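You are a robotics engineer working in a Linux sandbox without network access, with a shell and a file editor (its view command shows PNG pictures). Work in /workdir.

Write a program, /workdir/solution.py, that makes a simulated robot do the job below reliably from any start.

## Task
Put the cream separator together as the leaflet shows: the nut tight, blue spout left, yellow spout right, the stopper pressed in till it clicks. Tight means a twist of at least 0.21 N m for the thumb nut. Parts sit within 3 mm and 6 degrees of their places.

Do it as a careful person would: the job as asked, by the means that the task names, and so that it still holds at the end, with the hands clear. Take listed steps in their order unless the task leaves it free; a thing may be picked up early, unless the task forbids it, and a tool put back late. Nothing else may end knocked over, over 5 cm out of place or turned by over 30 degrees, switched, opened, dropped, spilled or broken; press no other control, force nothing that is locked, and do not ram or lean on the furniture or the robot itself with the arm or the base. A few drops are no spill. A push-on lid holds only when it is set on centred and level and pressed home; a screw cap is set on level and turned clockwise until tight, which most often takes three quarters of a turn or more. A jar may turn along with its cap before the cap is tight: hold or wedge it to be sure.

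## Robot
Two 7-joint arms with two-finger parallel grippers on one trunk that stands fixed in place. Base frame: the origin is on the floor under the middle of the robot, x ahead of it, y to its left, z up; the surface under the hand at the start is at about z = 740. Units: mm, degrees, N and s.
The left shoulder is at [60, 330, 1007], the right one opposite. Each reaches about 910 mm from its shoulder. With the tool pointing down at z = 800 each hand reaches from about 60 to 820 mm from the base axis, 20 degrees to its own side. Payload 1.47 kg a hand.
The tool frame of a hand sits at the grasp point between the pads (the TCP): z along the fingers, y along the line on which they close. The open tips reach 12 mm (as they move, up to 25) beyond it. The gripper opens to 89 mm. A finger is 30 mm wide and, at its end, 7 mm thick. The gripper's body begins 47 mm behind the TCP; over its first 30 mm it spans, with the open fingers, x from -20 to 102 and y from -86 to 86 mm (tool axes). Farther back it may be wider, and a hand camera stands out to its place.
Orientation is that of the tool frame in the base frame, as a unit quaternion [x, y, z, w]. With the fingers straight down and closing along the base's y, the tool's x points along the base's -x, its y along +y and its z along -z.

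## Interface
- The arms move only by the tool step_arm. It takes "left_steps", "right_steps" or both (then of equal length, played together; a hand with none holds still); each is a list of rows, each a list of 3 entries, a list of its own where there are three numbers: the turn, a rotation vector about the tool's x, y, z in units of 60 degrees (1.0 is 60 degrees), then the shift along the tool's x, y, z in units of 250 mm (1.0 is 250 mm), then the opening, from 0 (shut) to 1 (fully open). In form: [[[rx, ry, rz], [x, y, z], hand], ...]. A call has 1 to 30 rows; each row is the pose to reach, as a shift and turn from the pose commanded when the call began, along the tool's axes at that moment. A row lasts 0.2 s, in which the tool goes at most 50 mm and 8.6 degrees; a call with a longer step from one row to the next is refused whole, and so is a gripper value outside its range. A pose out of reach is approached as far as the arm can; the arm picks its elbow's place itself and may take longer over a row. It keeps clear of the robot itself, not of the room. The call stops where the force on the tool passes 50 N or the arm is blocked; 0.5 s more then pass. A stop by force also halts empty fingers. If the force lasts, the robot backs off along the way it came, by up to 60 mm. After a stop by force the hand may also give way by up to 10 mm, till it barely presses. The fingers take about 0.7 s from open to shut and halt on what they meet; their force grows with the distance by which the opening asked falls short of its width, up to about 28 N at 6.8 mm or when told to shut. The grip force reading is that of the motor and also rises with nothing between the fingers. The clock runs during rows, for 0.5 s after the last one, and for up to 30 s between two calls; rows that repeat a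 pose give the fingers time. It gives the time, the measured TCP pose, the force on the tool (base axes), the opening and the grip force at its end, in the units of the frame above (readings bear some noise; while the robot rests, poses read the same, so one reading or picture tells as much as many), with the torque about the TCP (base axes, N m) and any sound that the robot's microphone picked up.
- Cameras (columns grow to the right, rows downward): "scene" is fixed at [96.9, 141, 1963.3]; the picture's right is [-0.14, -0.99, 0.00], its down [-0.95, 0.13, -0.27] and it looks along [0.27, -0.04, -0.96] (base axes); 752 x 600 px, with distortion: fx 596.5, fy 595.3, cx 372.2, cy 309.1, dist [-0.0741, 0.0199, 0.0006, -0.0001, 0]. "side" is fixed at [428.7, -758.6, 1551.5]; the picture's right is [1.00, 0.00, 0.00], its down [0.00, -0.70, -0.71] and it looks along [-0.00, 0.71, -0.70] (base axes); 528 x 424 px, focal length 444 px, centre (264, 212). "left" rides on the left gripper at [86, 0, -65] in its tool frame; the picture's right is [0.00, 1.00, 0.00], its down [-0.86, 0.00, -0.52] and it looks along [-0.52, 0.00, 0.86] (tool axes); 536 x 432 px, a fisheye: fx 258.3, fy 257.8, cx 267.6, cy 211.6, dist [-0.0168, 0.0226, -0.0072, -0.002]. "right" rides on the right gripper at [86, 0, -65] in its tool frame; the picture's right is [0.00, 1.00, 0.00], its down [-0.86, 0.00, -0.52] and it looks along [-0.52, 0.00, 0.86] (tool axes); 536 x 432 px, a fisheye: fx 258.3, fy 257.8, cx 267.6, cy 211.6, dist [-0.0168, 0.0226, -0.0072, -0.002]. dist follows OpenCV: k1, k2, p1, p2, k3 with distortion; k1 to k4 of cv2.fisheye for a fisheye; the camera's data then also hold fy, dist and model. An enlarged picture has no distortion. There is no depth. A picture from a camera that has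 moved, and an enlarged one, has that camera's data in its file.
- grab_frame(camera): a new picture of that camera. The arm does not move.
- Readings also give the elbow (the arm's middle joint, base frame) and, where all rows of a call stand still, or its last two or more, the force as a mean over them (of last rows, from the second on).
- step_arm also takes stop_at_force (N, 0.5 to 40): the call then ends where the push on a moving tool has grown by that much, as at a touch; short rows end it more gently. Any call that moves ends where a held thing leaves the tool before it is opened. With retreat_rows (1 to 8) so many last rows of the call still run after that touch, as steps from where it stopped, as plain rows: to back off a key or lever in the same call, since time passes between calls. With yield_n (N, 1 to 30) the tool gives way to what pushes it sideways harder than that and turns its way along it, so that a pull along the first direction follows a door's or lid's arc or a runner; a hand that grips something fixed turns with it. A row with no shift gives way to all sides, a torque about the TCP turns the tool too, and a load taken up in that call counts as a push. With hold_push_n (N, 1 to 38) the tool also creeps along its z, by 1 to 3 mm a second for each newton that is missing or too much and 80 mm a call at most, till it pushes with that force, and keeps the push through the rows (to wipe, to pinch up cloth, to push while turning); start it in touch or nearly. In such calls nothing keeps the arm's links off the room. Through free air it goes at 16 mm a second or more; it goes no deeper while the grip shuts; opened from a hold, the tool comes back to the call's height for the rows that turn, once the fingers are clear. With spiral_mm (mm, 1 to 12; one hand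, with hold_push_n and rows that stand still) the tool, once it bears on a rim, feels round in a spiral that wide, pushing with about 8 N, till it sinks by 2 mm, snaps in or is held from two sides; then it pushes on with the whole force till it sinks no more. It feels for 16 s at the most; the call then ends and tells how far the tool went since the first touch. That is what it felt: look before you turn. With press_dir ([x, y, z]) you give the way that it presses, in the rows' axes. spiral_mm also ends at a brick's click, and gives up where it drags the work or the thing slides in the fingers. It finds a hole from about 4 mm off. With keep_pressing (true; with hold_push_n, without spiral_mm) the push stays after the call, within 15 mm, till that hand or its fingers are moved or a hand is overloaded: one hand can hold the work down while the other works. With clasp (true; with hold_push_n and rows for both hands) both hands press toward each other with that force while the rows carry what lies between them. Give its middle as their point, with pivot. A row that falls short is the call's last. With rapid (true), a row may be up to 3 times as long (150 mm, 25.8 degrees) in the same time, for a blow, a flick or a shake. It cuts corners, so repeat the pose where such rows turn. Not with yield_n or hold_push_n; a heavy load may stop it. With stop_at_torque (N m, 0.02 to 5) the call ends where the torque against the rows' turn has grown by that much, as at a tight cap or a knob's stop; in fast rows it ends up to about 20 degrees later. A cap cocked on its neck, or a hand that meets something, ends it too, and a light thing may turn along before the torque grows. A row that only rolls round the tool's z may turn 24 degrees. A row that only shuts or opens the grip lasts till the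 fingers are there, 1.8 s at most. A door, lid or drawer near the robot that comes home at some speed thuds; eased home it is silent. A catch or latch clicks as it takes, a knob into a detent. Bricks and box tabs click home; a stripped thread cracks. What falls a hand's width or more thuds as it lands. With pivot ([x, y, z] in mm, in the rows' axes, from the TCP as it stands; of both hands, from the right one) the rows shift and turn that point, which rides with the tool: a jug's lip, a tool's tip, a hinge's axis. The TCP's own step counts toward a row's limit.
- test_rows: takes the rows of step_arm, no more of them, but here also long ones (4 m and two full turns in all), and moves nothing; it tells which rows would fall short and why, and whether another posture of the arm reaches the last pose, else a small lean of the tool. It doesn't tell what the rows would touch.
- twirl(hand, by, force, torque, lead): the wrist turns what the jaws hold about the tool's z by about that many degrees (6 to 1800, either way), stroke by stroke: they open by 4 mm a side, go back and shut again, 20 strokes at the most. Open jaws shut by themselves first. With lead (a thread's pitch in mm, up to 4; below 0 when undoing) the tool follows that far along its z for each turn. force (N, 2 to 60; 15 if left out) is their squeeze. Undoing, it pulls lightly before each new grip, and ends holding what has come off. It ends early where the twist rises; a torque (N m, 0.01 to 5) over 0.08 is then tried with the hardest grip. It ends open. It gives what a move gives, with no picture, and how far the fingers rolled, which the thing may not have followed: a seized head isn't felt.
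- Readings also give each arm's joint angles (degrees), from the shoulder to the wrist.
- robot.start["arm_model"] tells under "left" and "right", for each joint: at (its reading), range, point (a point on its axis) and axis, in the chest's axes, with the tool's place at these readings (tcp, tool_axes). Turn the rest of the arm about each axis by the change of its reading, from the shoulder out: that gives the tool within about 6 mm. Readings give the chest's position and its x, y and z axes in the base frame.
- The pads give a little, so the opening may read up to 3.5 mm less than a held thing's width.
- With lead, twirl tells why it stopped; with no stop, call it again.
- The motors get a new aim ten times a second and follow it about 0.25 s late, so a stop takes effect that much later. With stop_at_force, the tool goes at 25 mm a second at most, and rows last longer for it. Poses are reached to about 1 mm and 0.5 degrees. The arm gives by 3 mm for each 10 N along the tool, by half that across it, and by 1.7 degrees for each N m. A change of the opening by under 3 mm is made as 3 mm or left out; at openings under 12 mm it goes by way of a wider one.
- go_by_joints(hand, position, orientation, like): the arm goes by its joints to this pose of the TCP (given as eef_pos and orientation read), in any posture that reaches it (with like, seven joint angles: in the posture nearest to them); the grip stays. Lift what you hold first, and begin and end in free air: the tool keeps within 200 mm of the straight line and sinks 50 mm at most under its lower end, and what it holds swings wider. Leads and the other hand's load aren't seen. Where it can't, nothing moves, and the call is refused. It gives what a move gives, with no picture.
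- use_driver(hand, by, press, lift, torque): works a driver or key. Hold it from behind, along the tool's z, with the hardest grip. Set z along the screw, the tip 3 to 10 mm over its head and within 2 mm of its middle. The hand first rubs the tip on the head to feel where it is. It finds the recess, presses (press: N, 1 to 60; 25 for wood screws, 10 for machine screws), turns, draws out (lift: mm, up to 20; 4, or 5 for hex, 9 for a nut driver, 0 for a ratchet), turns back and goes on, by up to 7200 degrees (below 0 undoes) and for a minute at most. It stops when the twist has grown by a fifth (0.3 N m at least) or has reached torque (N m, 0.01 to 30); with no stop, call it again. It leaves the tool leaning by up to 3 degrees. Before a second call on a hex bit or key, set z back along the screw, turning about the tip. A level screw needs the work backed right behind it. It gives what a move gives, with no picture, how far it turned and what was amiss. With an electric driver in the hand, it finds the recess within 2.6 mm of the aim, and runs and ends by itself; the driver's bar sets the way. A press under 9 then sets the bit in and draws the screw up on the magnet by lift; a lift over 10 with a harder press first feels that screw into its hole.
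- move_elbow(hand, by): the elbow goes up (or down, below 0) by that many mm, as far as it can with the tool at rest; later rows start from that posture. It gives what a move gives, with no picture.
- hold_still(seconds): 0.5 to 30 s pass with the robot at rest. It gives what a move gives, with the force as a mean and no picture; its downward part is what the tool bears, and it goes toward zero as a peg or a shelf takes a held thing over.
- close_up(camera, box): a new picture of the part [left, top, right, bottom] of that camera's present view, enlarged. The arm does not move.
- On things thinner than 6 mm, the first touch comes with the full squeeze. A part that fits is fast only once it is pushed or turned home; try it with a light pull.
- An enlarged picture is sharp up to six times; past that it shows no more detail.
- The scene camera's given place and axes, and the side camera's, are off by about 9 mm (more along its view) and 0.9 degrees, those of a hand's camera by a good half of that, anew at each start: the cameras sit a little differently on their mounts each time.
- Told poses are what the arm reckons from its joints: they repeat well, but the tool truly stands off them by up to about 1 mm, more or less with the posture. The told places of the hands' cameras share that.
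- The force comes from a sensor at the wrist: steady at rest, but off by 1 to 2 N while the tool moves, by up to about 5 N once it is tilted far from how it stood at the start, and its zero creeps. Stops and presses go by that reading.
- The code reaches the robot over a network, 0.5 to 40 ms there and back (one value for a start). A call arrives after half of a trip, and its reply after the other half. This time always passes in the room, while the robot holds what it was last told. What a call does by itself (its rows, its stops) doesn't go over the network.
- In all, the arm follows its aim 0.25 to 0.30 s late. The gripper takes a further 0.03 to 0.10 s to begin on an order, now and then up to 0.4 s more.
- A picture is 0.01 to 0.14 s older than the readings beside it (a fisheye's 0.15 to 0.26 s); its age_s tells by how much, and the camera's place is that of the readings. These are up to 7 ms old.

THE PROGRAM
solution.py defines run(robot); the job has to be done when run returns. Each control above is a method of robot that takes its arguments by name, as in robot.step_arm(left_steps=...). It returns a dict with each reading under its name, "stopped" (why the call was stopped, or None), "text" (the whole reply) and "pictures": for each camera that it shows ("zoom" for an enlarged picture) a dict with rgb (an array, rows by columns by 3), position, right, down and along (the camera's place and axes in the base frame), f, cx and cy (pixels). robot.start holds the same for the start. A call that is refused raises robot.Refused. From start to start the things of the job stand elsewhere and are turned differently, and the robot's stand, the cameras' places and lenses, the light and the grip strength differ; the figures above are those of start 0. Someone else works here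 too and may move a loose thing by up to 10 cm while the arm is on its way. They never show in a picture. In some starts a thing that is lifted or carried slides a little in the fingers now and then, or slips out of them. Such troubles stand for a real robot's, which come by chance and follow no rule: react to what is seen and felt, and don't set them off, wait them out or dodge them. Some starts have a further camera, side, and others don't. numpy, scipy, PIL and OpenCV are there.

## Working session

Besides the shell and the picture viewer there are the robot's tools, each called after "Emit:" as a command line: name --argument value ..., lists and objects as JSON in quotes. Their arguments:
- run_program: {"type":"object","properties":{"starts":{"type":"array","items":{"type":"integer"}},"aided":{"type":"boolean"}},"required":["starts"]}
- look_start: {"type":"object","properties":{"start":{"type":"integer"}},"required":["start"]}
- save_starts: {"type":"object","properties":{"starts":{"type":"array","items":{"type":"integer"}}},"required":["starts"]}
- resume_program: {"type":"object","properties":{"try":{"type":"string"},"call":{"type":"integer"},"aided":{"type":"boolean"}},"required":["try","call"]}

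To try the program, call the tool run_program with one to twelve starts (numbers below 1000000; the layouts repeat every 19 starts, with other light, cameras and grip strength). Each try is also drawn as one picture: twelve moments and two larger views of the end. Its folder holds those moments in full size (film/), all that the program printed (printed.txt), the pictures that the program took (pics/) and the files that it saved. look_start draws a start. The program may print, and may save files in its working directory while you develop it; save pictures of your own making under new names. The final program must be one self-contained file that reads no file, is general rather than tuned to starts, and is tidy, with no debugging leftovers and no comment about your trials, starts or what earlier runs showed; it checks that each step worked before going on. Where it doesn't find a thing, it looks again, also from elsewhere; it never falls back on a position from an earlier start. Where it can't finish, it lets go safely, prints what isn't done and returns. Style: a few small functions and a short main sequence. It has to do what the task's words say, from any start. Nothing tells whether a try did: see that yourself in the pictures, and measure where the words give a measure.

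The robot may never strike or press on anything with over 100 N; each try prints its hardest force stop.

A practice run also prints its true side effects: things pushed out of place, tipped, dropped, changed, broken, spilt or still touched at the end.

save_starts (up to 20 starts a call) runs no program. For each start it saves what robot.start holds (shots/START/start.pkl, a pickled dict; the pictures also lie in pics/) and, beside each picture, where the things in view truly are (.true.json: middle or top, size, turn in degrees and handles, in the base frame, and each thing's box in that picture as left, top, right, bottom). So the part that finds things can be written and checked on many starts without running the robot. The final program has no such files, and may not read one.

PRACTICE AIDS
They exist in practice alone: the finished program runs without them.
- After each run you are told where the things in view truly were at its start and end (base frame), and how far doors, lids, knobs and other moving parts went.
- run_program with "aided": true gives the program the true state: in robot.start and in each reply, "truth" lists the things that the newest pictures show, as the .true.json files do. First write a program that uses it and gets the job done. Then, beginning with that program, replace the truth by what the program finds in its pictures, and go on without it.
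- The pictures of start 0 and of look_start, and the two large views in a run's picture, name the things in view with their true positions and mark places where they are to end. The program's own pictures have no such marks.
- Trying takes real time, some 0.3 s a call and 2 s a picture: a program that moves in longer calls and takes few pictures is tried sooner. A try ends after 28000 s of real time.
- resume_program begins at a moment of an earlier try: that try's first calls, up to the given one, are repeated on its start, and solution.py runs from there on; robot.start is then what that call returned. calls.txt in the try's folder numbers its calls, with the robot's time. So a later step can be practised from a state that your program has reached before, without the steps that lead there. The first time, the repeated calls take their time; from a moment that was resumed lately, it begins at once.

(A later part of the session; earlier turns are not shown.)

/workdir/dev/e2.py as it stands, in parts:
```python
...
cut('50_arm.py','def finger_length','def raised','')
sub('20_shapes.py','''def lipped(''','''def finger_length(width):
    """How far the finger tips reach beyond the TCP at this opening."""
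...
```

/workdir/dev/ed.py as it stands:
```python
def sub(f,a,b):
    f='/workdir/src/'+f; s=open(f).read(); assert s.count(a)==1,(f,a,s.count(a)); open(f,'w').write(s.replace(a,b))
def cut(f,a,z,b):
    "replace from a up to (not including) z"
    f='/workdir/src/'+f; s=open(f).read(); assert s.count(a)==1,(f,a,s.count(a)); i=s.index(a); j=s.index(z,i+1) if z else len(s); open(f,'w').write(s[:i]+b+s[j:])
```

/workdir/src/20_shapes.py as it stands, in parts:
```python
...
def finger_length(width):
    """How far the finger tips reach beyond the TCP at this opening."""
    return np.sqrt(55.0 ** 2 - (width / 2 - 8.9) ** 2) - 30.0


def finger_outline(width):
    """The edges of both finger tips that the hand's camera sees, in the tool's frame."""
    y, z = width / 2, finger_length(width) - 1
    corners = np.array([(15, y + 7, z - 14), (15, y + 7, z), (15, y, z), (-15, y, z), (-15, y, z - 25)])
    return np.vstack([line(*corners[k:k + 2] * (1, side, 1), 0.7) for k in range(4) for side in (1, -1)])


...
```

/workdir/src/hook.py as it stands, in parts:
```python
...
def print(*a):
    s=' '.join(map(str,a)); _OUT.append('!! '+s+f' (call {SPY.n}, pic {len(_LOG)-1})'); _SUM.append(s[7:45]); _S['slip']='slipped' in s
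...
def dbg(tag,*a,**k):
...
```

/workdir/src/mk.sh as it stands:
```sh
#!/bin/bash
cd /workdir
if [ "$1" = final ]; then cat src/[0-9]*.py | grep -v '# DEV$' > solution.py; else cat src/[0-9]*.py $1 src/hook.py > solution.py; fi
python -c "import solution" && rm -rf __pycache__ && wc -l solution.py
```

Emit:
run_program --starts '[19,20,23,25,31,33,17,18]' --aided true

```text
start 19: the program ran to its end; ended at 361 s after 243 calls; force stops 0; side effects: none; picture: runs/018_start19/film.png
truly, at the start (base frame, mm): bowl foot middle [315.0, 180.0, 755.0], turned -111.0 degrees; rubber ring middle [369.0, 333.0, 744.0], turned 68.0 degrees; steel cone middle [432.0, 590.0, 749.0], turned -4.0 degrees; steel cone middle [719.0, 162.0, 749.0], turned -12.0 degrees; steel cone middle [404.0, 440.0, 749.0], turned 84.0 degrees; brass cone middle [468.0, 362.0, 749.0], turned 35.0 degrees; bowl hood middle [256.0, 294.0, 768.0], turned 64.0 degrees; blue spout middle [334.0, -36.0, 765.0], turned 105.0 degrees; yellow spout middle [488.0, -131.0, 764.0], turned -90.0 degrees; float chamber middle [405.0, -345.0, 761.0], turned 105.0 degrees; milk float middle [272.0, 439.0, 751.0], turned 55.0 degrees; milk tank middle [651.0, -259.0, 777.0], turned 70.0 degrees; thumb nut middle [420.0, 211.0, 747.0], turned 137.0 degrees; tank stopper middle [684.0, 109.0, 750.0], turned -57.0 degrees; tap block middle [570.0, 360.0, 751.0], turned -90.0 degrees
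truly, at the end (base frame, mm): bowl foot middle [319.0, 178.0, 755.0], turned -142.0 degrees; rubber ring middle [369.0, 333.0, 744.0], turned 68.0 degrees; steel cone middle [427.0, 584.0, 749.0], turned -5.0 degrees; steel cone middle [719.0, 162.0, 749.0], turned -12.0 degrees; steel cone middle [471.0, 455.0, 749.0], turned 84.0 degrees; brass cone middle [474.0, 363.0, 749.0], turned 2.0 degrees; bowl hood middle [264.0, 283.0, 768.0], turned 65.0 degrees; blue spout middle [314.0, -53.0, 765.0], turned 98.0 degrees; yellow spout middle [442.0, -110.0, 764.0], turned -88.0 degrees; float chamber middle [406.0, -359.0, 761.0], turned 103.0 degrees; milk float middle [272.0, 446.0, 760.0], turned 13.0 degrees; milk tank middle [651.0, -325.0, 777.0], turned 69.0 degrees; thumb nut middle [363.0, 240.0, 747.0], turned 4.0 degrees; tank stopper middle [684.0, 109.0, 750.0], turned -57.0 degrees; tap block middle [570.0, 360.0, 751.0], turned -90.0 degrees
the fingers shut to 0.0 mm and not to  | it is no longer where it was | base [430 100] elbow 487 1106 real 528

start 20: the program ran to its end; ended at 363 s after 254 calls; force stops 0; side effects: none; picture: runs/018_start20/film.png
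truly, at the start (base frame, mm): bowl foot middle [374.0, 311.0, 755.0], turned 102.0 degrees; rubber ring middle [498.0, 230.0, 744.0], turned -177.0 degrees; steel cone middle [568.0, 379.0, 749.0], turned 108.0 degrees; steel cone middle [497.0, 397.0, 749.0], turned 5.0 degrees; steel cone middle [722.0, 92.0, 749.0], turned -154.0 degrees; brass cone middle [528.0, 502.0, 749.0], turned 13.0 degrees; bowl hood middle [517.0, 144.0, 768.0], turned 146.0 degrees; blue spout middle [406.0, -21.0, 765.0], turned 67.0 degrees; yellow spout middle [674.0, -180.0, 764.0], turned -35.0 degrees; float chamber middle [436.0, -478.0, 761.0], turned 148.0 degrees; milk float middle [727.0, 321.0, 751.0], turned -98.0 degrees; milk tank middle [622.0, -450.0, 777.0], turned 83.0 degrees; thumb nut middle [654.0, 141.0, 747.0], turned 55.0 degrees; tank stopper middle [734.0, 254.0, 750.0], turned 160.0 degrees
truly, at the end (base frame, mm): 
it slipped out of the fingers | base [530 0] elbow 457 1160 real 529

start 23: the program ran to its end; ended at 378 s after 257 calls; force stops 0; side effects: sr tank was dropped, not set down; sr cream was dropped, not set down; sr bowl nut was dropped, not set down; picture: runs/018_start23/film.png
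truly, at the start (base frame, mm): bowl foot middle [324.0, 217.0, 755.0], turned 19.0 degrees; rubber ring middle [409.0, 416.0, 744.0], turned 74.0 degrees; steel cone middle [570.0, 343.0, 749.0], turned 54.0 degrees; steel cone middle [545.0, 221.0, 749.0], turned -97.0 degrees; steel cone middle [451.0, 149.0, 749.0], turned 95.0 degrees; brass cone middle [320.0, -150.0, 749.0], turned 8.0 degrees; bowl hood middle [432.0, 64.0, 768.0], turned -153.0 degrees; blue spout middle [368.0, -297.0, 765.0], turned -93.0 degrees; yellow spout middle [526.0, -236.0, 764.0], turned 107.0 degrees; float chamber middle [443.0, -553.0, 761.0], turned -4.0 degrees; milk float middle [659.0, -3.0, 751.0], turned -158.0 degrees; milk tank middle [758.0, -425.0, 777.0], turned 15.0 degrees; thumb nut middle [540.0, 57.0, 747.0], turned 53.0 degrees; tank stopper middle [668.0, 101.0, 750.0], turned 70.0 degrees; tap block middle [620.0, 210.0, 751.0], turned -90.0 degrees
truly, at the end (base frame, mm): bowl foot middle [323.0, 216.0, 755.0], turned 15.0 degrees; rubber ring middle [409.0, 416.0, 744.0], turned 74.0 degrees; steel cone middle [575.0, 343.0, 749.0], turned 43.0 degrees; steel cone middle [549.0, 220.0, 749.0], turned -88.0 degrees; steel cone middle [488.0, 112.0, 749.0], turned 85.0 degrees; brass cone middle [304.0, -148.0, 749.0], turned 8.0 degrees; bowl hood middle [430.0, 79.0, 768.0], turned -153.0 degrees; blue spout middle [382.0, -293.0, 765.0], turned -92.0 degrees; yellow spout middle [612.0, -183.0, 784.0], turned 132.0 degrees; float chamber middle [425.0, -595.0, 761.0], turned -5.0 degrees; milk float middle [671.0, 49.0, 753.0], turned -167.0 degrees; milk tank middle [723.0, -419.0, 777.0], turned 14.0 degrees; thumb nut middle [575.0, 55.0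, 747.0], turned 124.0 degrees; tank stopper middle [668.0, 101.0, 750.0], turned 70.0 degrees; tap block middle [620.0, 210.0, 751.0], turned -90.0 degrees
 | base [480 -50] elbow 401 1161 real 545

start 25: the program ran to its end; ended at 365 s after 254 calls; force stops 0; side effects: sr cream was dropped, not set down; sr bowl nut was dropped, not set down; sr tank was dropped, not set down; picture: runs/018_start25/film.png
truly, at the start (base frame, mm): bowl foot middle [525.0, 201.0, 755.0], turned -36.0 degrees; rubber ring middle [256.0, 435.0, 744.0], turned -52.0 degrees; steel cone middle [603.0, 79.0, 749.0], turned 43.0 degrees; steel cone middle [274.0, 44.0, 749.0], turned 75.0 degrees; steel cone middle [336.0, 284.0, 749.0], turned -167.0 degrees; brass cone middle [632.0, 362.0, 749.0], turned 108.0 degrees; bowl hood middle [489.0, 448.0, 768.0], turned -162.0 degrees; blue spout middle [324.0, -148.0, 765.0], turned -84.0 degrees; yellow spout middle [524.0, -116.0, 764.0], turned -67.0 degrees; float chamber middle [303.0, -364.0, 761.0], turned -166.0 degrees; milk float middle [337.0, 441.0, 751.0], turned 7.0 degrees; milk tank middle [534.0, -416.0, 777.0], turned 82.0 degrees; thumb nut middle [445.0, 214.0, 747.0], turned -76.0 degrees; tank stopper middle [634.0, 139.0, 750.0], turned -120.0 degrees
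truly, at the end (base frame, mm): bowl foot middle [524.0, 201.0, 755.0], turned -34.0 degrees; rubber ring middle [256.0, 435.0, 744.0], turned -52.0 degrees; steel cone middle [600.0, 79.0, 749.0], turned 50.0 degrees; steel cone middle [263.0, 53.0, 749.0], turned 74.0 degrees; steel cone middle [332.0, 285.0, 749.0], turned -170.0 degrees; brass cone middle [632.0, 363.0, 749.0], turned 105.0 degrees; bowl hood middle [488.0, 442.0, 768.0], turned -161.0 degrees; blue spout middle [307.0, -140.0, 765.0], turned -92.0 degrees; yellow spout middle [447.0, -137.0, 764.0], turned -71.0 degrees; float chamber middle [332.0, -406.0, 761.0], turned -171.0 degrees; milk float middle [356.0, 315.0, 753.0], turned -167.0 degrees; milk tank middle [537.0, -373.0, 777.0], turned 82.0 degrees; thumb nut middle [433.0, 182.0, 747.0], turned -78.0 degrees; tank stopper middle [634.0, 139.0, 750.0], turned -120.0 degrees; tap block middle [624.0, 210.0, 751.0], turned -91.0 degrees
 | base [430 50] elbow 481 1093 real 542

start 31: the program ran to its end; ended at 359 s after 253 calls; force stops 0; side effects: sr bowl nut was dropped, not set down; sr tank was dropped, not set down; sr cream was dropped, not set down; picture: runs/018_start31/film.png
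truly, at the start (base frame, mm): bowl foot middle [287.0, 63.0, 755.0], turned -28.0 degrees; rubber ring middle [365.0, 403.0, 744.0], turned 91.0 degrees; steel cone middle [376.0, 271.0, 749.0], turned -148.0 degrees; steel cone middle [311.0, -34.0, 749.0], turned 160.0 degrees; steel cone middle [538.0, 305.0, 749.0], turned 168.0 degrees; brass cone middle [530.0, 85.0, 749.0], turned 103.0 degrees; bowl hood middle [269.0, 428.0, 768.0], turned -42.0 degrees; blue spout middle [303.0, -250.0, 765.0], turned -85.0 degrees; yellow spout middle [483.0, -294.0, 764.0], turned 173.0 degrees; float chamber middle [337.0, -453.0, 761.0], turned -159.0 degrees; milk float middle [299.0, 193.0, 751.0], turned 8.0 degrees; milk tank middle [691.0, -375.0, 777.0], turned 137.0 degrees; thumb nut middle [458.0, 121.0, 747.0], turned 37.0 degrees; tank stopper middle [653.0, 205.0, 750.0], turned -122.0 degrees; tap block middle [570.0, 210.0, 751.0], turned -90.0 degrees
truly, at the end (base frame, mm): 
 | base [430 -50] elbow 434 1152 real 547

start 33: the program ran to its end; ended at 381 s after 277 calls; force stops 0; side effects: sr cream was dropped, not set down; sr bowl nut was dropped, not set down; sr tank was dropped, not set down; picture: runs/018_start33/film.png
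truly, at the start (base frame, mm): bowl foot middle [300.0, 231.0, 755.0], turned -26.0 degrees; rubber ring middle [411.0, 256.0, 744.0], turned -22.0 degrees; steel cone middle [323.0, 116.0, 749.0], turned 128.0 degrees; steel cone middle [563.0, 411.0, 749.0], turned -32.0 degrees; steel cone middle [397.0, 373.0, 749.0], turned -119.0 degrees; brass cone middle [507.0, 170.0, 749.0], turned 124.0 degrees; bowl hood middle [302.0, 454.0, 768.0], turned 68.0 degrees; blue spout middle [311.0, -39.0, 765.0], turned 77.0 degrees; yellow spout middle [576.0, -87.0, 764.0], turned 33.0 degrees; float chamber middle [302.0, -222.0, 761.0], turned 18.0 degrees; milk float middle [475.0, 518.0, 751.0], turned -31.0 degrees; milk tank middle [486.0, -353.0, 777.0], turned 120.0 degrees; thumb nut middle [507.0, 289.0, 747.0], turned -112.0 degrees; tank stopper middle [627.0, 296.0, 750.0], turned -22.0 degrees; tap block middle [570.0, 310.0, 751.0], turned -90.0 degrees
truly, at the end (base frame, mm): bowl foot middle [298.0, 231.0, 755.0], turned -22.0 degrees; rubber ring middle [411.0, 256.0, 744.0], turned -22.0 degrees; steel cone middle [330.0, 94.0, 749.0], turned 94.0 degrees; steel cone middle [556.0, 408.0, 749.0], turned -25.0 degrees; steel cone middle [389.0, 380.0, 749.0], turned -118.0 degrees; brass cone middle [552.0, 189.0, 754.0], turned 101.0 degrees; bowl hood middle [297.0, 466.0, 768.0], turned 70.0 degrees; blue spout middle [299.0, -55.0, 765.0], turned 74.0 degrees; yellow spout middle [527.0, -94.0, 780.0], turned -24.0 degrees; float chamber middle [347.0, -198.0, 761.0], turned 18.0 degrees; milk float middle [481.0, 413.0, 753.0], turned 75.0 degrees; milk tank middle [477.0, -366.0, 777.0], turned 121.0 degrees; thumb nut middle [497.0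, 280.0, 747.0], turned -101.0 degrees; tank stopper middle [627.0, 296.0, 750.0], turned -22.0 degrees; tap block middle [570.0, 310.0, 751.0], turned -90.0 degrees
 | base [431 51] elbow 401 1052 real 567

start 17: the program ran to its end; ended at 373 s after 256 calls; force stops 0; side effects: sr bowl nut was dropped, not set down; sr cream was dropped, not set down; sr tank was dropped, not set down; picture: runs/018_start17/film.png
truly, at the start (base frame, mm): bowl foot middle [374.0, 244.0, 755.0], turned -162.0 degrees; rubber ring middle [374.0, 131.0, 744.0], turned -128.0 degrees; steel cone middle [470.0, -159.0, 749.0], turned -123.0 degrees; steel cone middle [467.0, 221.0, 749.0], turned 21.0 degrees; steel cone middle [626.0, 334.0, 749.0], turned -170.0 degrees; brass cone middle [410.0, 361.0, 749.0], turned 14.0 degrees; bowl hood middle [498.0, 472.0, 768.0], turned 34.0 degrees; blue spout middle [353.0, -211.0, 765.0], turned -87.0 degrees; yellow spout middle [617.0, -158.0, 764.0], turned 50.0 degrees; float chamber middle [420.0, -447.0, 761.0], turned 106.0 degrees; milk float middle [470.0, 134.0, 751.0], turned -60.0 degrees; milk tank middle [671.0, -407.0, 777.0], turned 152.0 degrees; thumb nut middle [643.0, 59.0, 747.0], turned 138.0 degrees; tank stopper middle [720.0, 180.0, 750.0], turned 159.0 degrees; tap block middle [620.0, 260.0, 751.0], turned -90.0 degrees
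truly, at the end (base frame, mm): 
 | base [480 -0] elbow 432 1165 real 546

start 18: the program ran to its end; ended at 365 s after 253 calls; force stops 0; side effects: sr tank was dropped, not set down; sr bowl nut was dropped, not set down; sr cream was dropped, not set down; picture: runs/018_start18/film.png
truly, at the start (base frame, mm): bowl foot middle [428.0, 88.0, 755.0], turned 156.0 degrees; rubber ring middle [403.0, 223.0, 744.0], turned 47.0 degrees; steel cone middle [711.0, 67.0, 749.0], turned -163.0 degrees; steel cone middle [695.0, 396.0, 749.0], turned 13.0 degrees; steel cone middle [452.0, 444.0, 749.0], turned 50.0 degrees; brass cone middle [517.0, 361.0, 749.0], turned 178.0 degrees; bowl hood middle [552.0, 474.0, 768.0], turned -115.0 degrees; blue spout middle [429.0, -240.0, 765.0], turned -94.0 degrees; yellow spout middle [715.0, -217.0, 764.0], turned 71.0 degrees; float chamber middle [412.0, -422.0, 761.0], turned -100.0 degrees; milk float middle [514.0, 222.0, 751.0], turned -48.0 degrees; milk tank middle [594.0, -455.0, 777.0], turned -147.0 degrees; thumb nut middle [555.0, 145.0, 747.0], turned 85.0 degrees; tank stopper middle [717.0, 178.0, 750.0], turned 79.0 degrees
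truly, at the end (base frame, mm): bowl foot middle [429.0, 88.0, 755.0], turned 157.0 degrees; rubber ring middle [403.0, 223.0, 744.0], turned 47.0 degrees; steel cone middle [705.0, 78.0, 749.0], turned -168.0 degrees; steel cone middle [691.0, 401.0, 749.0], turned 26.0 degrees; steel cone middle [446.0, 347.0, 749.0], turned 56.0 degrees; brass cone middle [477.0, 397.0, 749.0], turned 6.0 degrees; bowl hood middle [554.0, 483.0, 768.0], turned -112.0 degrees; blue spout middle [443.0, -237.0, 765.0], turned -98.0 degrees; yellow spout middle [654.0, -304.0, 764.0], turned 63.0 degrees; float chamber middle [402.0, -476.0, 761.0], turned -101.0 degrees; milk float middle [514.0, 128.0, 751.0], turned -52.0 degrees; milk tank middle [578.0, -515.0, 777.0], turned -147.0 degrees; thumb nut middle [555.0, 160.0, 755.0], turned -179.0 degrees; tank stopper middle [717.0, 178.0, 750.0], turned 79.0 degrees; tap block middle [670.0, 260.0, 751.0], turned -90.0 degrees
 | base [530 0] elbow 403 1139 real 544
```

```bash
cd /workdir; grep -h fingers runs/018*/dbg.txt | grep -v shut | paste - - | head -20; python - <<'E'
import glob,re,numpy as np
R={}
for f in glob.glob('/workdir/runs/018*/dbg.txt'):
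    for l in open(f):
        m=re.match(r' DROP (.*) from \[(.*?)\] at \[(.*?)\] to (.*) tilt (.*)',l)
        if m:
            a=np.array(m[2].split(),float); b=np.array(m[3].split(),float); c=eval(m[4])
            R.setdefault(m[1].split()[-1],[]).append((b[2],f"h{b[2]:.0f}{'x' if np.hypot(*(a-b)[:2])>25 else ''}:{np.hypot(*(c-b)[:2]) if c else -1:.0f}{'' if m[5]=='0' else '/T'+m[5]}"))
for k,v in R.items(): print(k,' '.join(s for _,s in sorted(v)))
E
```

```text
 fingers [1.1 0.3 -0.8] 1.87 88.7	 fingers [0.1 0.1 0.1] 1.87 88.7
 fingers [0.8 -0.1 -0.6] 1.84 88.7	 fingers [0.1 -0.1 0.1] 1.85 88.7
 fingers [1.0 -0.2 -0.5] 1.83 88.9	 fingers [0.1 -0.1 0.1] 1.83 88.9
 fingers [0.8 0.1 -0.5] 1.75 88.9	 fingers [0.1 0.0 0.1] 1.75 88.9
 fingers [0.9 -0.1 -0.5] 1.73 88.7	 fingers [0.1 -0.0 0.1] 1.73 88.7
 fingers [0.6 0.3 -1.2] 1.91 88.7	 fingers [0.0 0.0 -0.0] 1.91 88.7
 fingers [0.5 0.0 -0.2] 1.97 88.8	 fingers [0.1 0.0 0.1] 1.97 88.8
 fingers [0.9 0.5 -1.0] 1.89 88.8	 fingers [0.0 0.1 0.1] 1.9 88.8
!!        it slipped out of the fingers (call 253, pic 39)	 fingers [0.5 -0.2 -1.3] 1.91 88.9
 fingers [-0.0 -0.0 -0.1] 1.91 88.9	 fingers [0.6 0.2 0.1] 1.87 88.9
 fingers [0.1 0.0 0.1] 1.86 88.9	 fingers [0.9 -0.2 -1.1] 1.74 88.8
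 fingers [0.0 -0.1 0.1] 1.73 88.8	 fingers [0.9 0.2 -0.5] 1.71 88.8
 fingers [0.1 0.0 0.1] 1.71 88.8	 fingers [1.4 -0.1 -1.2] 1.86 88.8
 fingers [0.1 -0.0 0.1] 1.86 88.8	 fingers [0.8 0.0 -0.3] 1.61 88.8
 fingers [0.1 0.0 0.1] 1.61 88.8	 fingers [0.2 0.3 1.0] 1.91 88.7
 fingers [0.1 0.1 0.1] 1.91 88.7	 fingers [0.7 -0.1 -2.1] 1.73 88.7
 fingers [-0.1 -0.1 -0.1] 1.73 88.7	
foot h95:0 h95:1 h95:1 h95:1 h95:2 h95:2 h95:3 h95:4
cone h152:-1/TNone h152:1 h152:10 h152:10 h152:11/T180 h152:13 h152:14 h152:15 h152:24 h152:4 h152:4 h152:4 h152:4 h152:5 h152:52 h152:6 h152:6 h152:7 h152:7 h152:7 h152:8 h152:8 h152:97 h171:-1/TNone h171:1 h171:15 h171:16 h171:2 h171:48/T129 h171:55/T180
hood h95:-1/TNone h95:13 h95:15 h95:15 h95:3 h95:7 h95:9 h152:13
nut h171:64/T180 h171x:-1/TNone h171x:-1/TNone h171x:168 h171x:34 h171x:59 h171x:59/T180 h171x:89/T90
spout h95:-1/TNone h95:15 h95:26 h96:-1/TNone h96:26 h96:28 h96:31 h96:32 h170:18/T84 h170x:-1/TNone h170x:118/T84 h171:-1/TNone h171x:-1/TNone h171x:111 h171x:133 h171x:81
chamber h95:14 h152:-1/TNone h152:-1/TNone h152:-1/TNone h152:47 h152:49 h152:51 h152:56
float h171x:-1/TNone h171x:-1/TNone h171x:-1/TNone h171x:119/T92 h171x:178/T143 h171x:22/T143 h171x:55 h172x:55/T143
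tank h154:65 h172x:84 h173x:-1/TNone h173x:-1/TNone h173x:131 h173x:178 h173x:72
```

```bash
cd /workdir/dev; python - <<'E'
from ed import *
sub('20_shapes.py','y, z = width / 2, finger_length(width) - 1','y, z = width / 2 + 0.4, finger_length(width) - 1')
E
cd ..
src/mk.sh
```

```text
1278 solution.py
```

Emit:
run_program --starts '[38,39,42,44,50,36,37,33,47,53]' --aided true

```text
start 38: the program crashed; ended at 30 s after 232 calls; force stops 0; side effects: none; picture: runs/019_start38/film.png
truly, at the start (base frame, mm): bowl foot middle [315.0, 180.0, 755.0], turned -111.0 degrees; rubber ring middle [369.0, 333.0, 744.0], turned 68.0 degrees; steel cone middle [432.0, 590.0, 749.0], turned -4.0 degrees; steel cone middle [719.0, 162.0, 749.0], turned -12.0 degrees; steel cone middle [404.0, 440.0, 749.0], turned 84.0 degrees; brass cone middle [468.0, 362.0, 749.0], turned 35.0 degrees; bowl hood middle [256.0, 294.0, 768.0], turned 64.0 degrees; blue spout middle [334.0, -36.0, 765.0], turned 105.0 degrees; yellow spout middle [488.0, -131.0, 764.0], turned -90.0 degrees; float chamber middle [405.0, -345.0, 761.0], turned 105.0 degrees; milk float middle [272.0, 439.0, 751.0], turned 55.0 degrees; milk tank middle [651.0, -259.0, 777.0], turned 70.0 degrees; thumb nut middle [420.0, 211.0, 747.0], turned 137.0 degrees; tank stopper middle [684.0, 109.0, 750.0], turned -57.0 degrees; tap block middle [570.0, 360.0, 751.0], turned -90.0 degrees
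truly, at the end (base frame, mm): bowl foot middle [315.0, 180.0, 755.0], turned -111.0 degrees; rubber ring middle [369.0, 333.0, 744.0], turned 68.0 degrees; steel cone middle [432.0, 590.0, 749.0], turned -4.0 degrees; steel cone middle [719.0, 162.0, 749.0], turned -12.0 degrees; steel cone middle [404.0, 440.0, 749.0], turned 84.0 degrees; brass cone middle [468.0, 362.0, 749.0], turned 35.0 degrees; bowl hood middle [256.0, 294.0, 768.0], turned 64.0 degrees; blue spout middle [334.0, -36.0, 765.0], turned 105.0 degrees; yellow spout middle [488.0, -131.0, 764.0], turned -90.0 degrees; float chamber middle [405.0, -345.0, 761.0], turned 105.0 degrees; milk float middle [272.0, 439.0, 751.0], turned 55.0 degrees; milk tank middle [651.0, -259.0, 777.0], turned 70.0 degrees; thumb nut middle [420.0, 211.0, 747.0], turned 137.0 degrees; tank stopper middle [684.0, 109.0, 750.0], turned -57.0 degrees; tap block middle [570.0, 360.0, 751.0], turned -90.0 degrees
Traceback (most recent call last):
  File "solution.py", line 1278, in run
    b=_S.get('b'); _b.print(' | '.join(_SUM),'| base',b and _f(b.base[:2,3],0),'elbow',round(SPY.elbow),round(SPY.low),'real',round(_time.time()-t))
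                                                               ~~~~~~^^^^^^
TypeError: 'NoneType' object is not subscriptable

start 39: the program ran to its end; ended at 1016 s after 634 calls; force stops 0; side effects: none; picture: runs/019_start39/film.png
truly, at the start (base frame, mm): bowl foot middle [374.0, 311.0, 755.0], turned 102.0 degrees; rubber ring middle [498.0, 230.0, 744.0], turned -177.0 degrees; steel cone middle [568.0, 379.0, 749.0], turned 108.0 degrees; steel cone middle [497.0, 397.0, 749.0], turned 5.0 degrees; steel cone middle [722.0, 92.0, 749.0], turned -154.0 degrees; brass cone middle [528.0, 502.0, 749.0], turned 13.0 degrees; bowl hood middle [517.0, 144.0, 768.0], turned 146.0 degrees; blue spout middle [406.0, -21.0, 765.0], turned 67.0 degrees; yellow spout middle [674.0, -180.0, 764.0], turned -35.0 degrees; float chamber middle [436.0, -478.0, 761.0], turned 148.0 degrees; milk float middle [727.0, 321.0, 751.0], turned -98.0 degrees; milk tank middle [622.0, -450.0, 777.0], turned 83.0 degrees; thumb nut middle [654.0, 141.0, 747.0], turned 55.0 degrees; tank stopper middle [734.0, 254.0, 750.0], turned 160.0 degrees
truly, at the end (base frame, mm): bowl foot middle [530.0, 0.0, 809.0], turned 75.0 degrees; rubber ring middle [530.0, 0.0, 808.0], turned -171.0 degrees; steel cone middle [530.0, 0.0, 833.0], turned 75.0 degrees; steel cone middle [530.0, 0.0, 824.0], turned -45.0 degrees; steel cone middle [530.0, 0.0, 842.0], turned -138.0 degrees; brass cone middle [530.0, 0.0, 851.0], turned -34.0 degrees; bowl hood middle [531.0, 0.0, 840.0], turned 160.0 degrees; blue spout middle [530.0, 33.0, 816.0], turned 90.0 degrees; yellow spout middle [530.0, -32.0, 859.0], turned -91.0 degrees; float chamber middle [530.0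, 0.0, 898.0], turned -151.0 degrees; milk float middle [531.0, 0.0, 900.0], turned -98.0 degrees; milk tank middle [530.0, 0.0, 951.0], turned 127.0 degrees; thumb nut middle [530.0, 0.0, 875.0], turned 59.0 degrees; tank stopper middle [530.0, 0.0, 968.0], turned 140.0 degrees; tap block middle [675.0, 237.0, 751.0], turned -100.0 degrees
(steel cone): the fingers shut to 0.0  | arator is put together. | base [530 0] elbow 475 1130 real 1425

start 42: the program ran to its end; ended at 995 s after 613 calls; force stops 0; side effects: none; picture: runs/019_start42/film.png
truly, at the start (base frame, mm): bowl foot middle [324.0, 217.0, 755.0], turned 19.0 degrees; rubber ring middle [409.0, 416.0, 744.0], turned 74.0 degrees; steel cone middle [570.0, 343.0, 749.0], turned 54.0 degrees; steel cone middle [545.0, 221.0, 749.0], turned -97.0 degrees; steel cone middle [451.0, 149.0, 749.0], turned 95.0 degrees; brass cone middle [320.0, -150.0, 749.0], turned 8.0 degrees; bowl hood middle [432.0, 64.0, 768.0], turned -153.0 degrees; blue spout middle [368.0, -297.0, 765.0], turned -93.0 degrees; yellow spout middle [526.0, -236.0, 764.0], turned 107.0 degrees; float chamber middle [443.0, -553.0, 761.0], turned -4.0 degrees; milk float middle [659.0, -3.0, 751.0], turned -158.0 degrees; milk tank middle [758.0, -425.0, 777.0], turned 15.0 degrees; thumb nut middle [540.0, 57.0, 747.0], turned 53.0 degrees; tank stopper middle [668.0, 101.0, 750.0], turned 70.0 degrees; tap block middle [620.0, 210.0, 751.0], turned -90.0 degrees
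truly, at the end (base frame, mm): bowl foot middle [480.0, -50.0, 809.0], turned -13.0 degrees; rubber ring middle [480.0, -50.0, 808.0], turned -54.0 degrees; steel cone middle [480.0, -50.0, 842.0], turned -5.0 degrees; steel cone middle [480.0, -50.0, 833.0], turned -125.0 degrees; steel cone middle [480.0, -50.0, 824.0], turned 66.0 degrees; brass cone middle [480.0, -50.0, 851.0], turned 23.0 degrees; bowl hood middle [480.0, -50.0, 840.0], turned 147.0 degrees; blue spout middle [480.0, -18.0, 816.0], turned 88.0 degrees; yellow spout middle [479.0, -82.0, 859.0], turned -90.0 degrees; float chamber middle [480.0, -49.0, 898.0], turned 55.0 degrees; milk float middle [481.0, -50.0, 900.0], turned 172.0 degrees; milk tank middle [480.0, -48.0, 951.0], turned -15.0 degrees; thumb nut middle [480.0, -50.0, 876.0], turned 14.0 degrees; tank stopper middle [480.0, -48.0, 968.0], turned 50.0 degrees; tap block middle [620.0, 210.0, 751.0], turned -90.0 degrees
(steel cone): the fingers shut to 0.0  | arator is put together. | base [480 -49] elbow 549 1107 real 1351

start 44: the program ran to its end; ended at 1074 s after 650 calls; force stops 0; side effects: none; picture: runs/019_start44/film.png
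truly, at the start (base frame, mm): bowl foot middle [525.0, 201.0, 755.0], turned -36.0 degrees; rubber ring middle [256.0, 435.0, 744.0], turned -52.0 degrees; steel cone middle [603.0, 79.0, 749.0], turned 43.0 degrees; steel cone middle [274.0, 44.0, 749.0], turned 75.0 degrees; steel cone middle [336.0, 284.0, 749.0], turned -167.0 degrees; brass cone middle [632.0, 362.0, 749.0], turned 108.0 degrees; bowl hood middle [489.0, 448.0, 768.0], turned -162.0 degrees; blue spout middle [324.0, -148.0, 765.0], turned -84.0 degrees; yellow spout middle [524.0, -116.0, 764.0], turned -67.0 degrees; float chamber middle [303.0, -364.0, 761.0], turned -166.0 degrees; milk float middle [337.0, 441.0, 751.0], turned 7.0 degrees; milk tank middle [534.0, -416.0, 777.0], turned 82.0 degrees; thumb nut middle [445.0, 214.0, 747.0], turned -76.0 degrees; tank stopper middle [634.0, 139.0, 750.0], turned -120.0 degrees
truly, at the end (base frame, mm): bowl foot middle [430.0, 49.0, 809.0], turned -49.0 degrees; rubber ring middle [431.0, 50.0, 808.0], turned -76.0 degrees; steel cone middle [430.0, 50.0, 842.0], turned 12.0 degrees; steel cone middle [430.0, 49.0, 824.0], turned 101.0 degrees; steel cone middle [430.0, 50.0, 833.0], turned 177.0 degrees; brass cone middle [430.0, 50.0, 851.0], turned 58.0 degrees; bowl hood middle [430.0, 50.0, 840.0], turned 136.0 degrees; blue spout middle [431.0, 82.0, 816.0], turned 89.0 degrees; yellow spout middle [430.0, 18.0, 859.0], turned -91.0 degrees; float chamber middle [430.0, 49.0, 898.0], turned -87.0 degrees; milk float middle [429.0, 50.0, 900.0], turned -23.0 degrees; milk tank middle [429.0, 50.0, 951.0], turned 142.0 degrees; thumb nut middle [430.0, 50.0, 876.0], turned 33.0 degrees; tank stopper middle [429.0, 50.0, 968.0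], turned 35.0 degrees; tap block middle [624.0, 210.0, 751.0], turned -91.0 degrees
(brass cone): the fingers shut to 0.0  | arator is put together. | base [430 50] elbow 527 985 real 1450

start 50: the program ran to its end; ended at 1016 s after 629 calls; force stops 0; side effects: none; picture: runs/019_start50/film.png
truly, at the start (base frame, mm): bowl foot middle [287.0, 63.0, 755.0], turned -28.0 degrees; rubber ring middle [365.0, 403.0, 744.0], turned 91.0 degrees; steel cone middle [376.0, 271.0, 749.0], turned -148.0 degrees; steel cone middle [311.0, -33.0, 749.0], turned 160.0 degrees; steel cone middle [538.0, 305.0, 749.0], turned 168.0 degrees; brass cone middle [530.0, 86.0, 749.0], turned 103.0 degrees; bowl hood middle [269.0, 428.0, 768.0], turned -42.0 degrees; blue spout middle [303.0, -250.0, 765.0], turned -85.0 degrees; yellow spout middle [483.0, -294.0, 764.0], turned 173.0 degrees; float chamber middle [337.0, -453.0, 761.0], turned -159.0 degrees; milk float middle [299.0, 193.0, 751.0], turned 8.0 degrees; milk tank middle [691.0, -374.0, 777.0], turned 137.0 degrees; thumb nut middle [458.0, 121.0, 747.0], turned 37.0 degrees; tank stopper middle [652.0, 205.0, 750.0], turned -122.0 degrees; tap block middle [570.0, 210.0, 751.0], turned -90.0 degrees
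truly, at the end (base frame, mm): bowl foot middle [430.0, -50.0, 809.0], turned -58.0 degrees; rubber ring middle [430.0, -50.0, 808.0], turned -53.0 degrees; steel cone middle [430.0, -50.0, 842.0], turned -155.0 degrees; steel cone middle [430.0, -50.0, 833.0], turned 147.0 degrees; steel cone middle [430.0, -50.0, 824.0], turned 122.0 degrees; brass cone middle [430.0, -50.0, 851.0], turned 87.0 degrees; bowl hood middle [431.0, -50.0, 840.0], turned -88.0 degrees; blue spout middle [431.0, -18.0, 816.0], turned 91.0 degrees; yellow spout middle [430.0, -82.0, 859.0], turned -89.0 degrees; float chamber middle [430.0, -50.0, 898.0], turned -145.0 degrees; milk float middle [430.0, -49.0, 900.0], turned -20.0 degrees; milk tank middle [431.0, -50.0, 951.0], turned -161.0 degrees; thumb nut middle [430.0, -50.0, 875.0], turned 23.0 degrees; tank stopper middle [431.0, -50.0, 968.0], turned -140.0 degrees; tap block middle [570.0, 210.0, 751.0], turned -90.0 degrees
(steel cone): it slipped out of the fi | arator is put together. | base [430 -50] elbow 409 1176 real 1398

start 36: the program ran to its end; ended at 1054 s after 649 calls; force stops 0; side effects: none; picture: runs/019_start36/film.png
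truly, at the start (base frame, mm): bowl foot middle [374.0, 244.0, 755.0], turned -162.0 degrees; rubber ring middle [374.0, 131.0, 744.0], turned -128.0 degrees; steel cone middle [470.0, -159.0, 749.0], turned -123.0 degrees; steel cone middle [467.0, 221.0, 749.0], turned 21.0 degrees; steel cone middle [626.0, 334.0, 749.0], turned -170.0 degrees; brass cone middle [410.0, 361.0, 749.0], turned 14.0 degrees; bowl hood middle [498.0, 472.0, 768.0], turned 34.0 degrees; blue spout middle [353.0, -211.0, 765.0], turned -87.0 degrees; yellow spout middle [617.0, -158.0, 764.0], turned 50.0 degrees; float chamber middle [420.0, -447.0, 761.0], turned 106.0 degrees; milk float middle [470.0, 134.0, 751.0], turned -60.0 degrees; milk tank middle [671.0, -407.0, 777.0], turned 152.0 degrees; thumb nut middle [643.0, 59.0, 747.0], turned 138.0 degrees; tank stopper middle [720.0, 180.0, 750.0], turned 159.0 degrees; tap block middle [620.0, 260.0, 751.0], turned -90.0 degrees
truly, at the end (base frame, mm): bowl foot middle [480.0, 0.0, 809.0], turned 170.0 degrees; rubber ring middle [480.0, -1.0, 808.0], turned -64.0 degrees; steel cone middle [480.0, 0.0, 842.0], turned -110.0 degrees; steel cone middle [480.0, 0.0, 833.0], turned -10.0 degrees; steel cone middle [480.0, 0.0, 824.0], turned 65.0 degrees; brass cone middle [480.0, 0.0, 851.0], turned -34.0 degrees; bowl hood middle [479.0, -1.0, 841.0], turned -30.0 degrees; blue spout middle [481.0, 33.0, 816.0], turned 87.0 degrees; yellow spout middle [479.0, -31.0, 859.0], turned -94.0 degrees; float chamber middle [480.0, 2.0, 898.0], turned 161.0 degrees; milk float middle [479.0, 1.0, 900.0], turned 135.0 degrees; milk tank middle [479.0, 1.0, 951.0], turned -162.0 degrees; thumb nut middle [480.0, 0.0, 876.0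], turned -92.0 degrees; tank stopper middle [479.0, 1.0, 968.0], turned 171.0 degrees; tap block middle [620.0, 260.0, 751.0], turned -90.0 degrees
(tank stopper): it slipped out of the  | arator is put together. | base [480 0] elbow 482 981 real 1428

start 37: the program ran to its end; ended at 1015 s after 615 calls; force stops 0; side effects: none; picture: runs/019_start37/film.png
truly, at the start (base frame, mm): bowl foot middle [428.0, 88.0, 755.0], turned 156.0 degrees; rubber ring middle [403.0, 223.0, 744.0], turned 47.0 degrees; steel cone middle [711.0, 67.0, 749.0], turned -163.0 degrees; steel cone middle [695.0, 396.0, 749.0], turned 13.0 degrees; steel cone middle [452.0, 444.0, 749.0], turned 50.0 degrees; brass cone middle [517.0, 361.0, 749.0], turned 178.0 degrees; bowl hood middle [552.0, 474.0, 768.0], turned -115.0 degrees; blue spout middle [429.0, -240.0, 765.0], turned -94.0 degrees; yellow spout middle [715.0, -217.0, 764.0], turned 71.0 degrees; float chamber middle [412.0, -422.0, 761.0], turned -100.0 degrees; milk float middle [514.0, 222.0, 751.0], turned -48.0 degrees; milk tank middle [594.0, -455.0, 777.0], turned -147.0 degrees; thumb nut middle [555.0, 145.0, 747.0], turned 85.0 degrees; tank stopper middle [717.0, 178.0, 750.0], turned 79.0 degrees; tap block middle [670.0, 260.0, 751.0], turned -90.0 degrees
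truly, at the end (base frame, mm): bowl foot middle [531.0, 0.0, 809.0], turned -173.0 degrees; rubber ring middle [530.0, 0.0, 808.0], turned 98.0 degrees; steel cone middle [531.0, 0.0, 842.0], turned 143.0 degrees; steel cone middle [531.0, 0.0, 833.0], turned 7.0 degrees; steel cone middle [530.0, 0.0, 824.0], turned 7.0 degrees; brass cone middle [530.0, 0.0, 851.0], turned 142.0 degrees; bowl hood middle [531.0, -1.0, 840.0], turned -150.0 degrees; blue spout middle [530.0, 32.0, 816.0], turned 90.0 degrees; yellow spout middle [529.0, -32.0, 859.0], turned -90.0 degrees; float chamber middle [531.0, 0.0, 898.0], turned -56.0 degrees; milk float middle [530.0, 0.0, 900.0], turned -63.0 degrees; milk tank middle [530.0, 0.0, 951.0], turned -103.0 degrees; thumb nut middle [530.0, 0.0, 875.0], turned 47.0 degrees; tank stopper middle [530.0, 0.0, 968.0], turned -155.0 degrees; tap block middle [670.0, 260.0, 751.0], turned -90.0 degrees
arator is put together. | base [530 -0] elbow 610 1087 real 1395

start 33: the program ran to its end; ended at 987 s after 611 calls; force stops 0; side effects: none; picture: runs/019_start33/film.png
truly, at the start (base frame, mm): bowl foot middle [300.0, 231.0, 755.0], turned -26.0 degrees; rubber ring middle [411.0, 256.0, 744.0], turned -22.0 degrees; steel cone middle [323.0, 116.0, 749.0], turned 128.0 degrees; steel cone middle [563.0, 411.0, 749.0], turned -32.0 degrees; steel cone middle [397.0, 373.0, 749.0], turned -119.0 degrees; brass cone middle [507.0, 170.0, 749.0], turned 124.0 degrees; bowl hood middle [302.0, 454.0, 768.0], turned 68.0 degrees; blue spout middle [311.0, -39.0, 765.0], turned 77.0 degrees; yellow spout middle [576.0, -87.0, 764.0], turned 33.0 degrees; float chamber middle [302.0, -222.0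, 761.0], turned 18.0 degrees; milk float middle [475.0, 518.0, 751.0], turned -31.0 degrees; milk tank middle [486.0, -353.0, 777.0], turned 120.0 degrees; thumb nut middle [507.0, 289.0, 747.0], turned -112.0 degrees; tank stopper middle [627.0, 296.0, 750.0], turned -22.0 degrees; tap block middle [570.0, 310.0, 751.0], turned -90.0 degrees
truly, at the end (base frame, mm): bowl foot middle [430.0, 50.0, 809.0], turned -40.0 degrees; rubber ring middle [430.0, 50.0, 808.0], turned -115.0 degrees; steel cone middle [430.0, 50.0, 824.0], turned 80.0 degrees; steel cone middle [430.0, 49.0, 842.0], turned -84.0 degrees; steel cone middle [431.0, 50.0, 833.0], turned -151.0 degrees; brass cone middle [430.0, 49.0, 851.0], turned 158.0 degrees; bowl hood middle [430.0, 49.0, 840.0], turned 14.0 degrees; blue spout middle [430.0, 81.0, 816.0], turned 89.0 degrees; yellow spout middle [430.0, 17.0, 859.0], turned -90.0 degrees; float chamber middle [431.0, 50.0, 898.0], turned 48.0 degrees; milk float middle [430.0, 50.0, 900.0], turned -91.0 degrees; milk tank middle [430.0, 51.0, 951.0], turned 179.0 degrees; thumb nut middle [430.0, 50.0, 876.0], turned -89.0 degrees; tank stopper middle [430.0, 51.0, 968.0], turned -124.0 degrees; tap block middle [570.0, 310.0, 751.0], turned -90.0 degrees
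arator is put together. | base [430 51] elbow 450 1122 real 1425

start 47: the program ran to its end; ended at 960 s after 600 calls; force stops 0; side effects: none; picture: runs/019_start47/film.png
truly, at the start (base frame, mm): bowl foot middle [542.0, 166.0, 755.0], turned -29.0 degrees; rubber ring middle [405.0, 365.0, 744.0], turned -76.0 degrees; steel cone middle [750.0, 59.0, 749.0], turned 164.0 degrees; steel cone middle [430.0, 534.0, 749.0], turned -68.0 degrees; steel cone middle [445.0, 264.0, 749.0], turned 166.0 degrees; brass cone middle [644.0, 201.0, 749.0], turned -175.0 degrees; bowl hood middle [497.0, 376.0, 768.0], turned 171.0 degrees; blue spout middle [425.0, -49.0, 765.0], turned 95.0 degrees; yellow spout middle [655.0, -121.0, 764.0], turned -174.0 degrees; float chamber middle [412.0, -458.0, 761.0], turned 72.0 degrees; milk float middle [464.0, 454.0, 751.0], turned 150.0 degrees; milk tank middle [592.0, -428.0, 777.0], turned -70.0 degrees; thumb nut middle [631.0, 380.0, 747.0], turned -156.0 degrees; tank stopper middle [706.0, 233.0, 750.0], turned 71.0 degrees
truly, at the end (base frame, mm): bowl foot middle [530.0, 50.0, 809.0], turned -149.0 degrees; rubber ring middle [529.0, 50.0, 808.0], turned 166.0 degrees; steel cone middle [530.0, 50.0, 842.0], turned 134.0 degrees; steel cone middle [530.0, 50.0, 824.0], turned -129.0 degrees; steel cone middle [530.0, 50.0, 833.0], turned 151.0 degrees; brass cone middle [530.0, 50.0, 851.0], turned 104.0 degrees; bowl hood middle [530.0, 50.0, 840.0], turned 119.0 degrees; blue spout middle [530.0, 81.0, 816.0], turned 90.0 degrees; yellow spout middle [531.0, 19.0, 859.0], turned -90.0 degrees; float chamber middle [530.0, 50.0, 898.0], turned 133.0 degrees; milk float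 middle [530.0, 50.0, 900.0], turned 106.0 degrees; milk tank middle [529.0, 50.0, 951.0], turned -25.0 degrees; thumb nut middle [530.0, 50.0, 876.0], turned -11.0 degrees; tank stopper middle [529.0, 50.0, 968.0], turned 51.0 degrees; tap block middle [670.0, 310.0, 751.0], turned -90.0 degrees
arator is put together. | base [530 50] elbow 452 1131 real 1385

start 53: the program ran to its end; ended at 968 s after 615 calls; force stops 0; side effects: none; picture: runs/019_start53/film.png
truly, at the start (base frame, mm): bowl foot middle [280.0, 7.0, 755.0], turned -129.0 degrees; rubber ring middle [325.0, -158.0, 744.0], turned -58.0 degrees; steel cone middle [385.0, 34.0, 749.0], turned 66.0 degrees; steel cone middle [378.0, 368.0, 749.0], turned 9.0 degrees; steel cone middle [289.0, 193.0, 749.0], turned 55.0 degrees; brass cone middle [634.0, -75.0, 749.0], turned -85.0 degrees; bowl hood middle [371.0, 182.0, 768.0], turned 96.0 degrees; blue spout middle [306.0, -317.0, 765.0], turned -93.0 degrees; yellow spout middle [574.0, -226.0, 764.0], turned -169.0 degrees; float chamber middle [397.0, -556.0, 761.0], turned -73.0 degrees; milk float middle [496.0, 329.0, 751.0], turned -39.0 degrees; milk tank middle [666.0, -500.0, 777.0], turned -91.0 degrees; thumb nut middle [439.0, 197.0, 747.0], turned 110.0 degrees; tank stopper middle [584.0, 31.0, 750.0], turned 43.0 degrees; tap block middle [570.0, 160.0, 751.0], turned -90.0 degrees
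truly, at the end (base frame, mm): bowl foot middle [430.0, -100.0, 809.0], turned -159.0 degrees; rubber ring middle [430.0, -99.0, 808.0], turned -47.0 degrees; steel cone middle [430.0, -100.0, 833.0], turned 51.0 degrees; steel cone middle [430.0, -100.0, 842.0], turned -37.0 degrees; steel cone middle [430.0, -100.0, 824.0], turned 21.0 degrees; brass cone middle [430.0, -100.0, 851.0], turned -84.0 degrees; bowl hood middle [430.0, -101.0, 840.0], turned 77.0 degrees; blue spout middle [430.0, -68.0, 816.0], turned 91.0 degrees; yellow spout middle [431.0, -132.0, 859.0], turned -89.0 degrees; float chamber middle [430.0, -100.0, 898.0], turned 2.0 degrees; milk float middle [431.0, -101.0, 900.0], turned -86.0 degrees; milk tank middle [430.0, -100.0, 951.0], turned -61.0 degrees; thumb nut middle [430.0, -100.0, 876.0], turned 114.0 degrees; tank stopper middle [430.0, -100.0, 968.0], turned 38.0 degrees; tap block middle [570.0, 160.0, 751.0], turned -90.0 degrees
(milk float): the fingers shut to 0.0  | arator is put together. | base [430 -100] elbow 506 1117 real 1348
```

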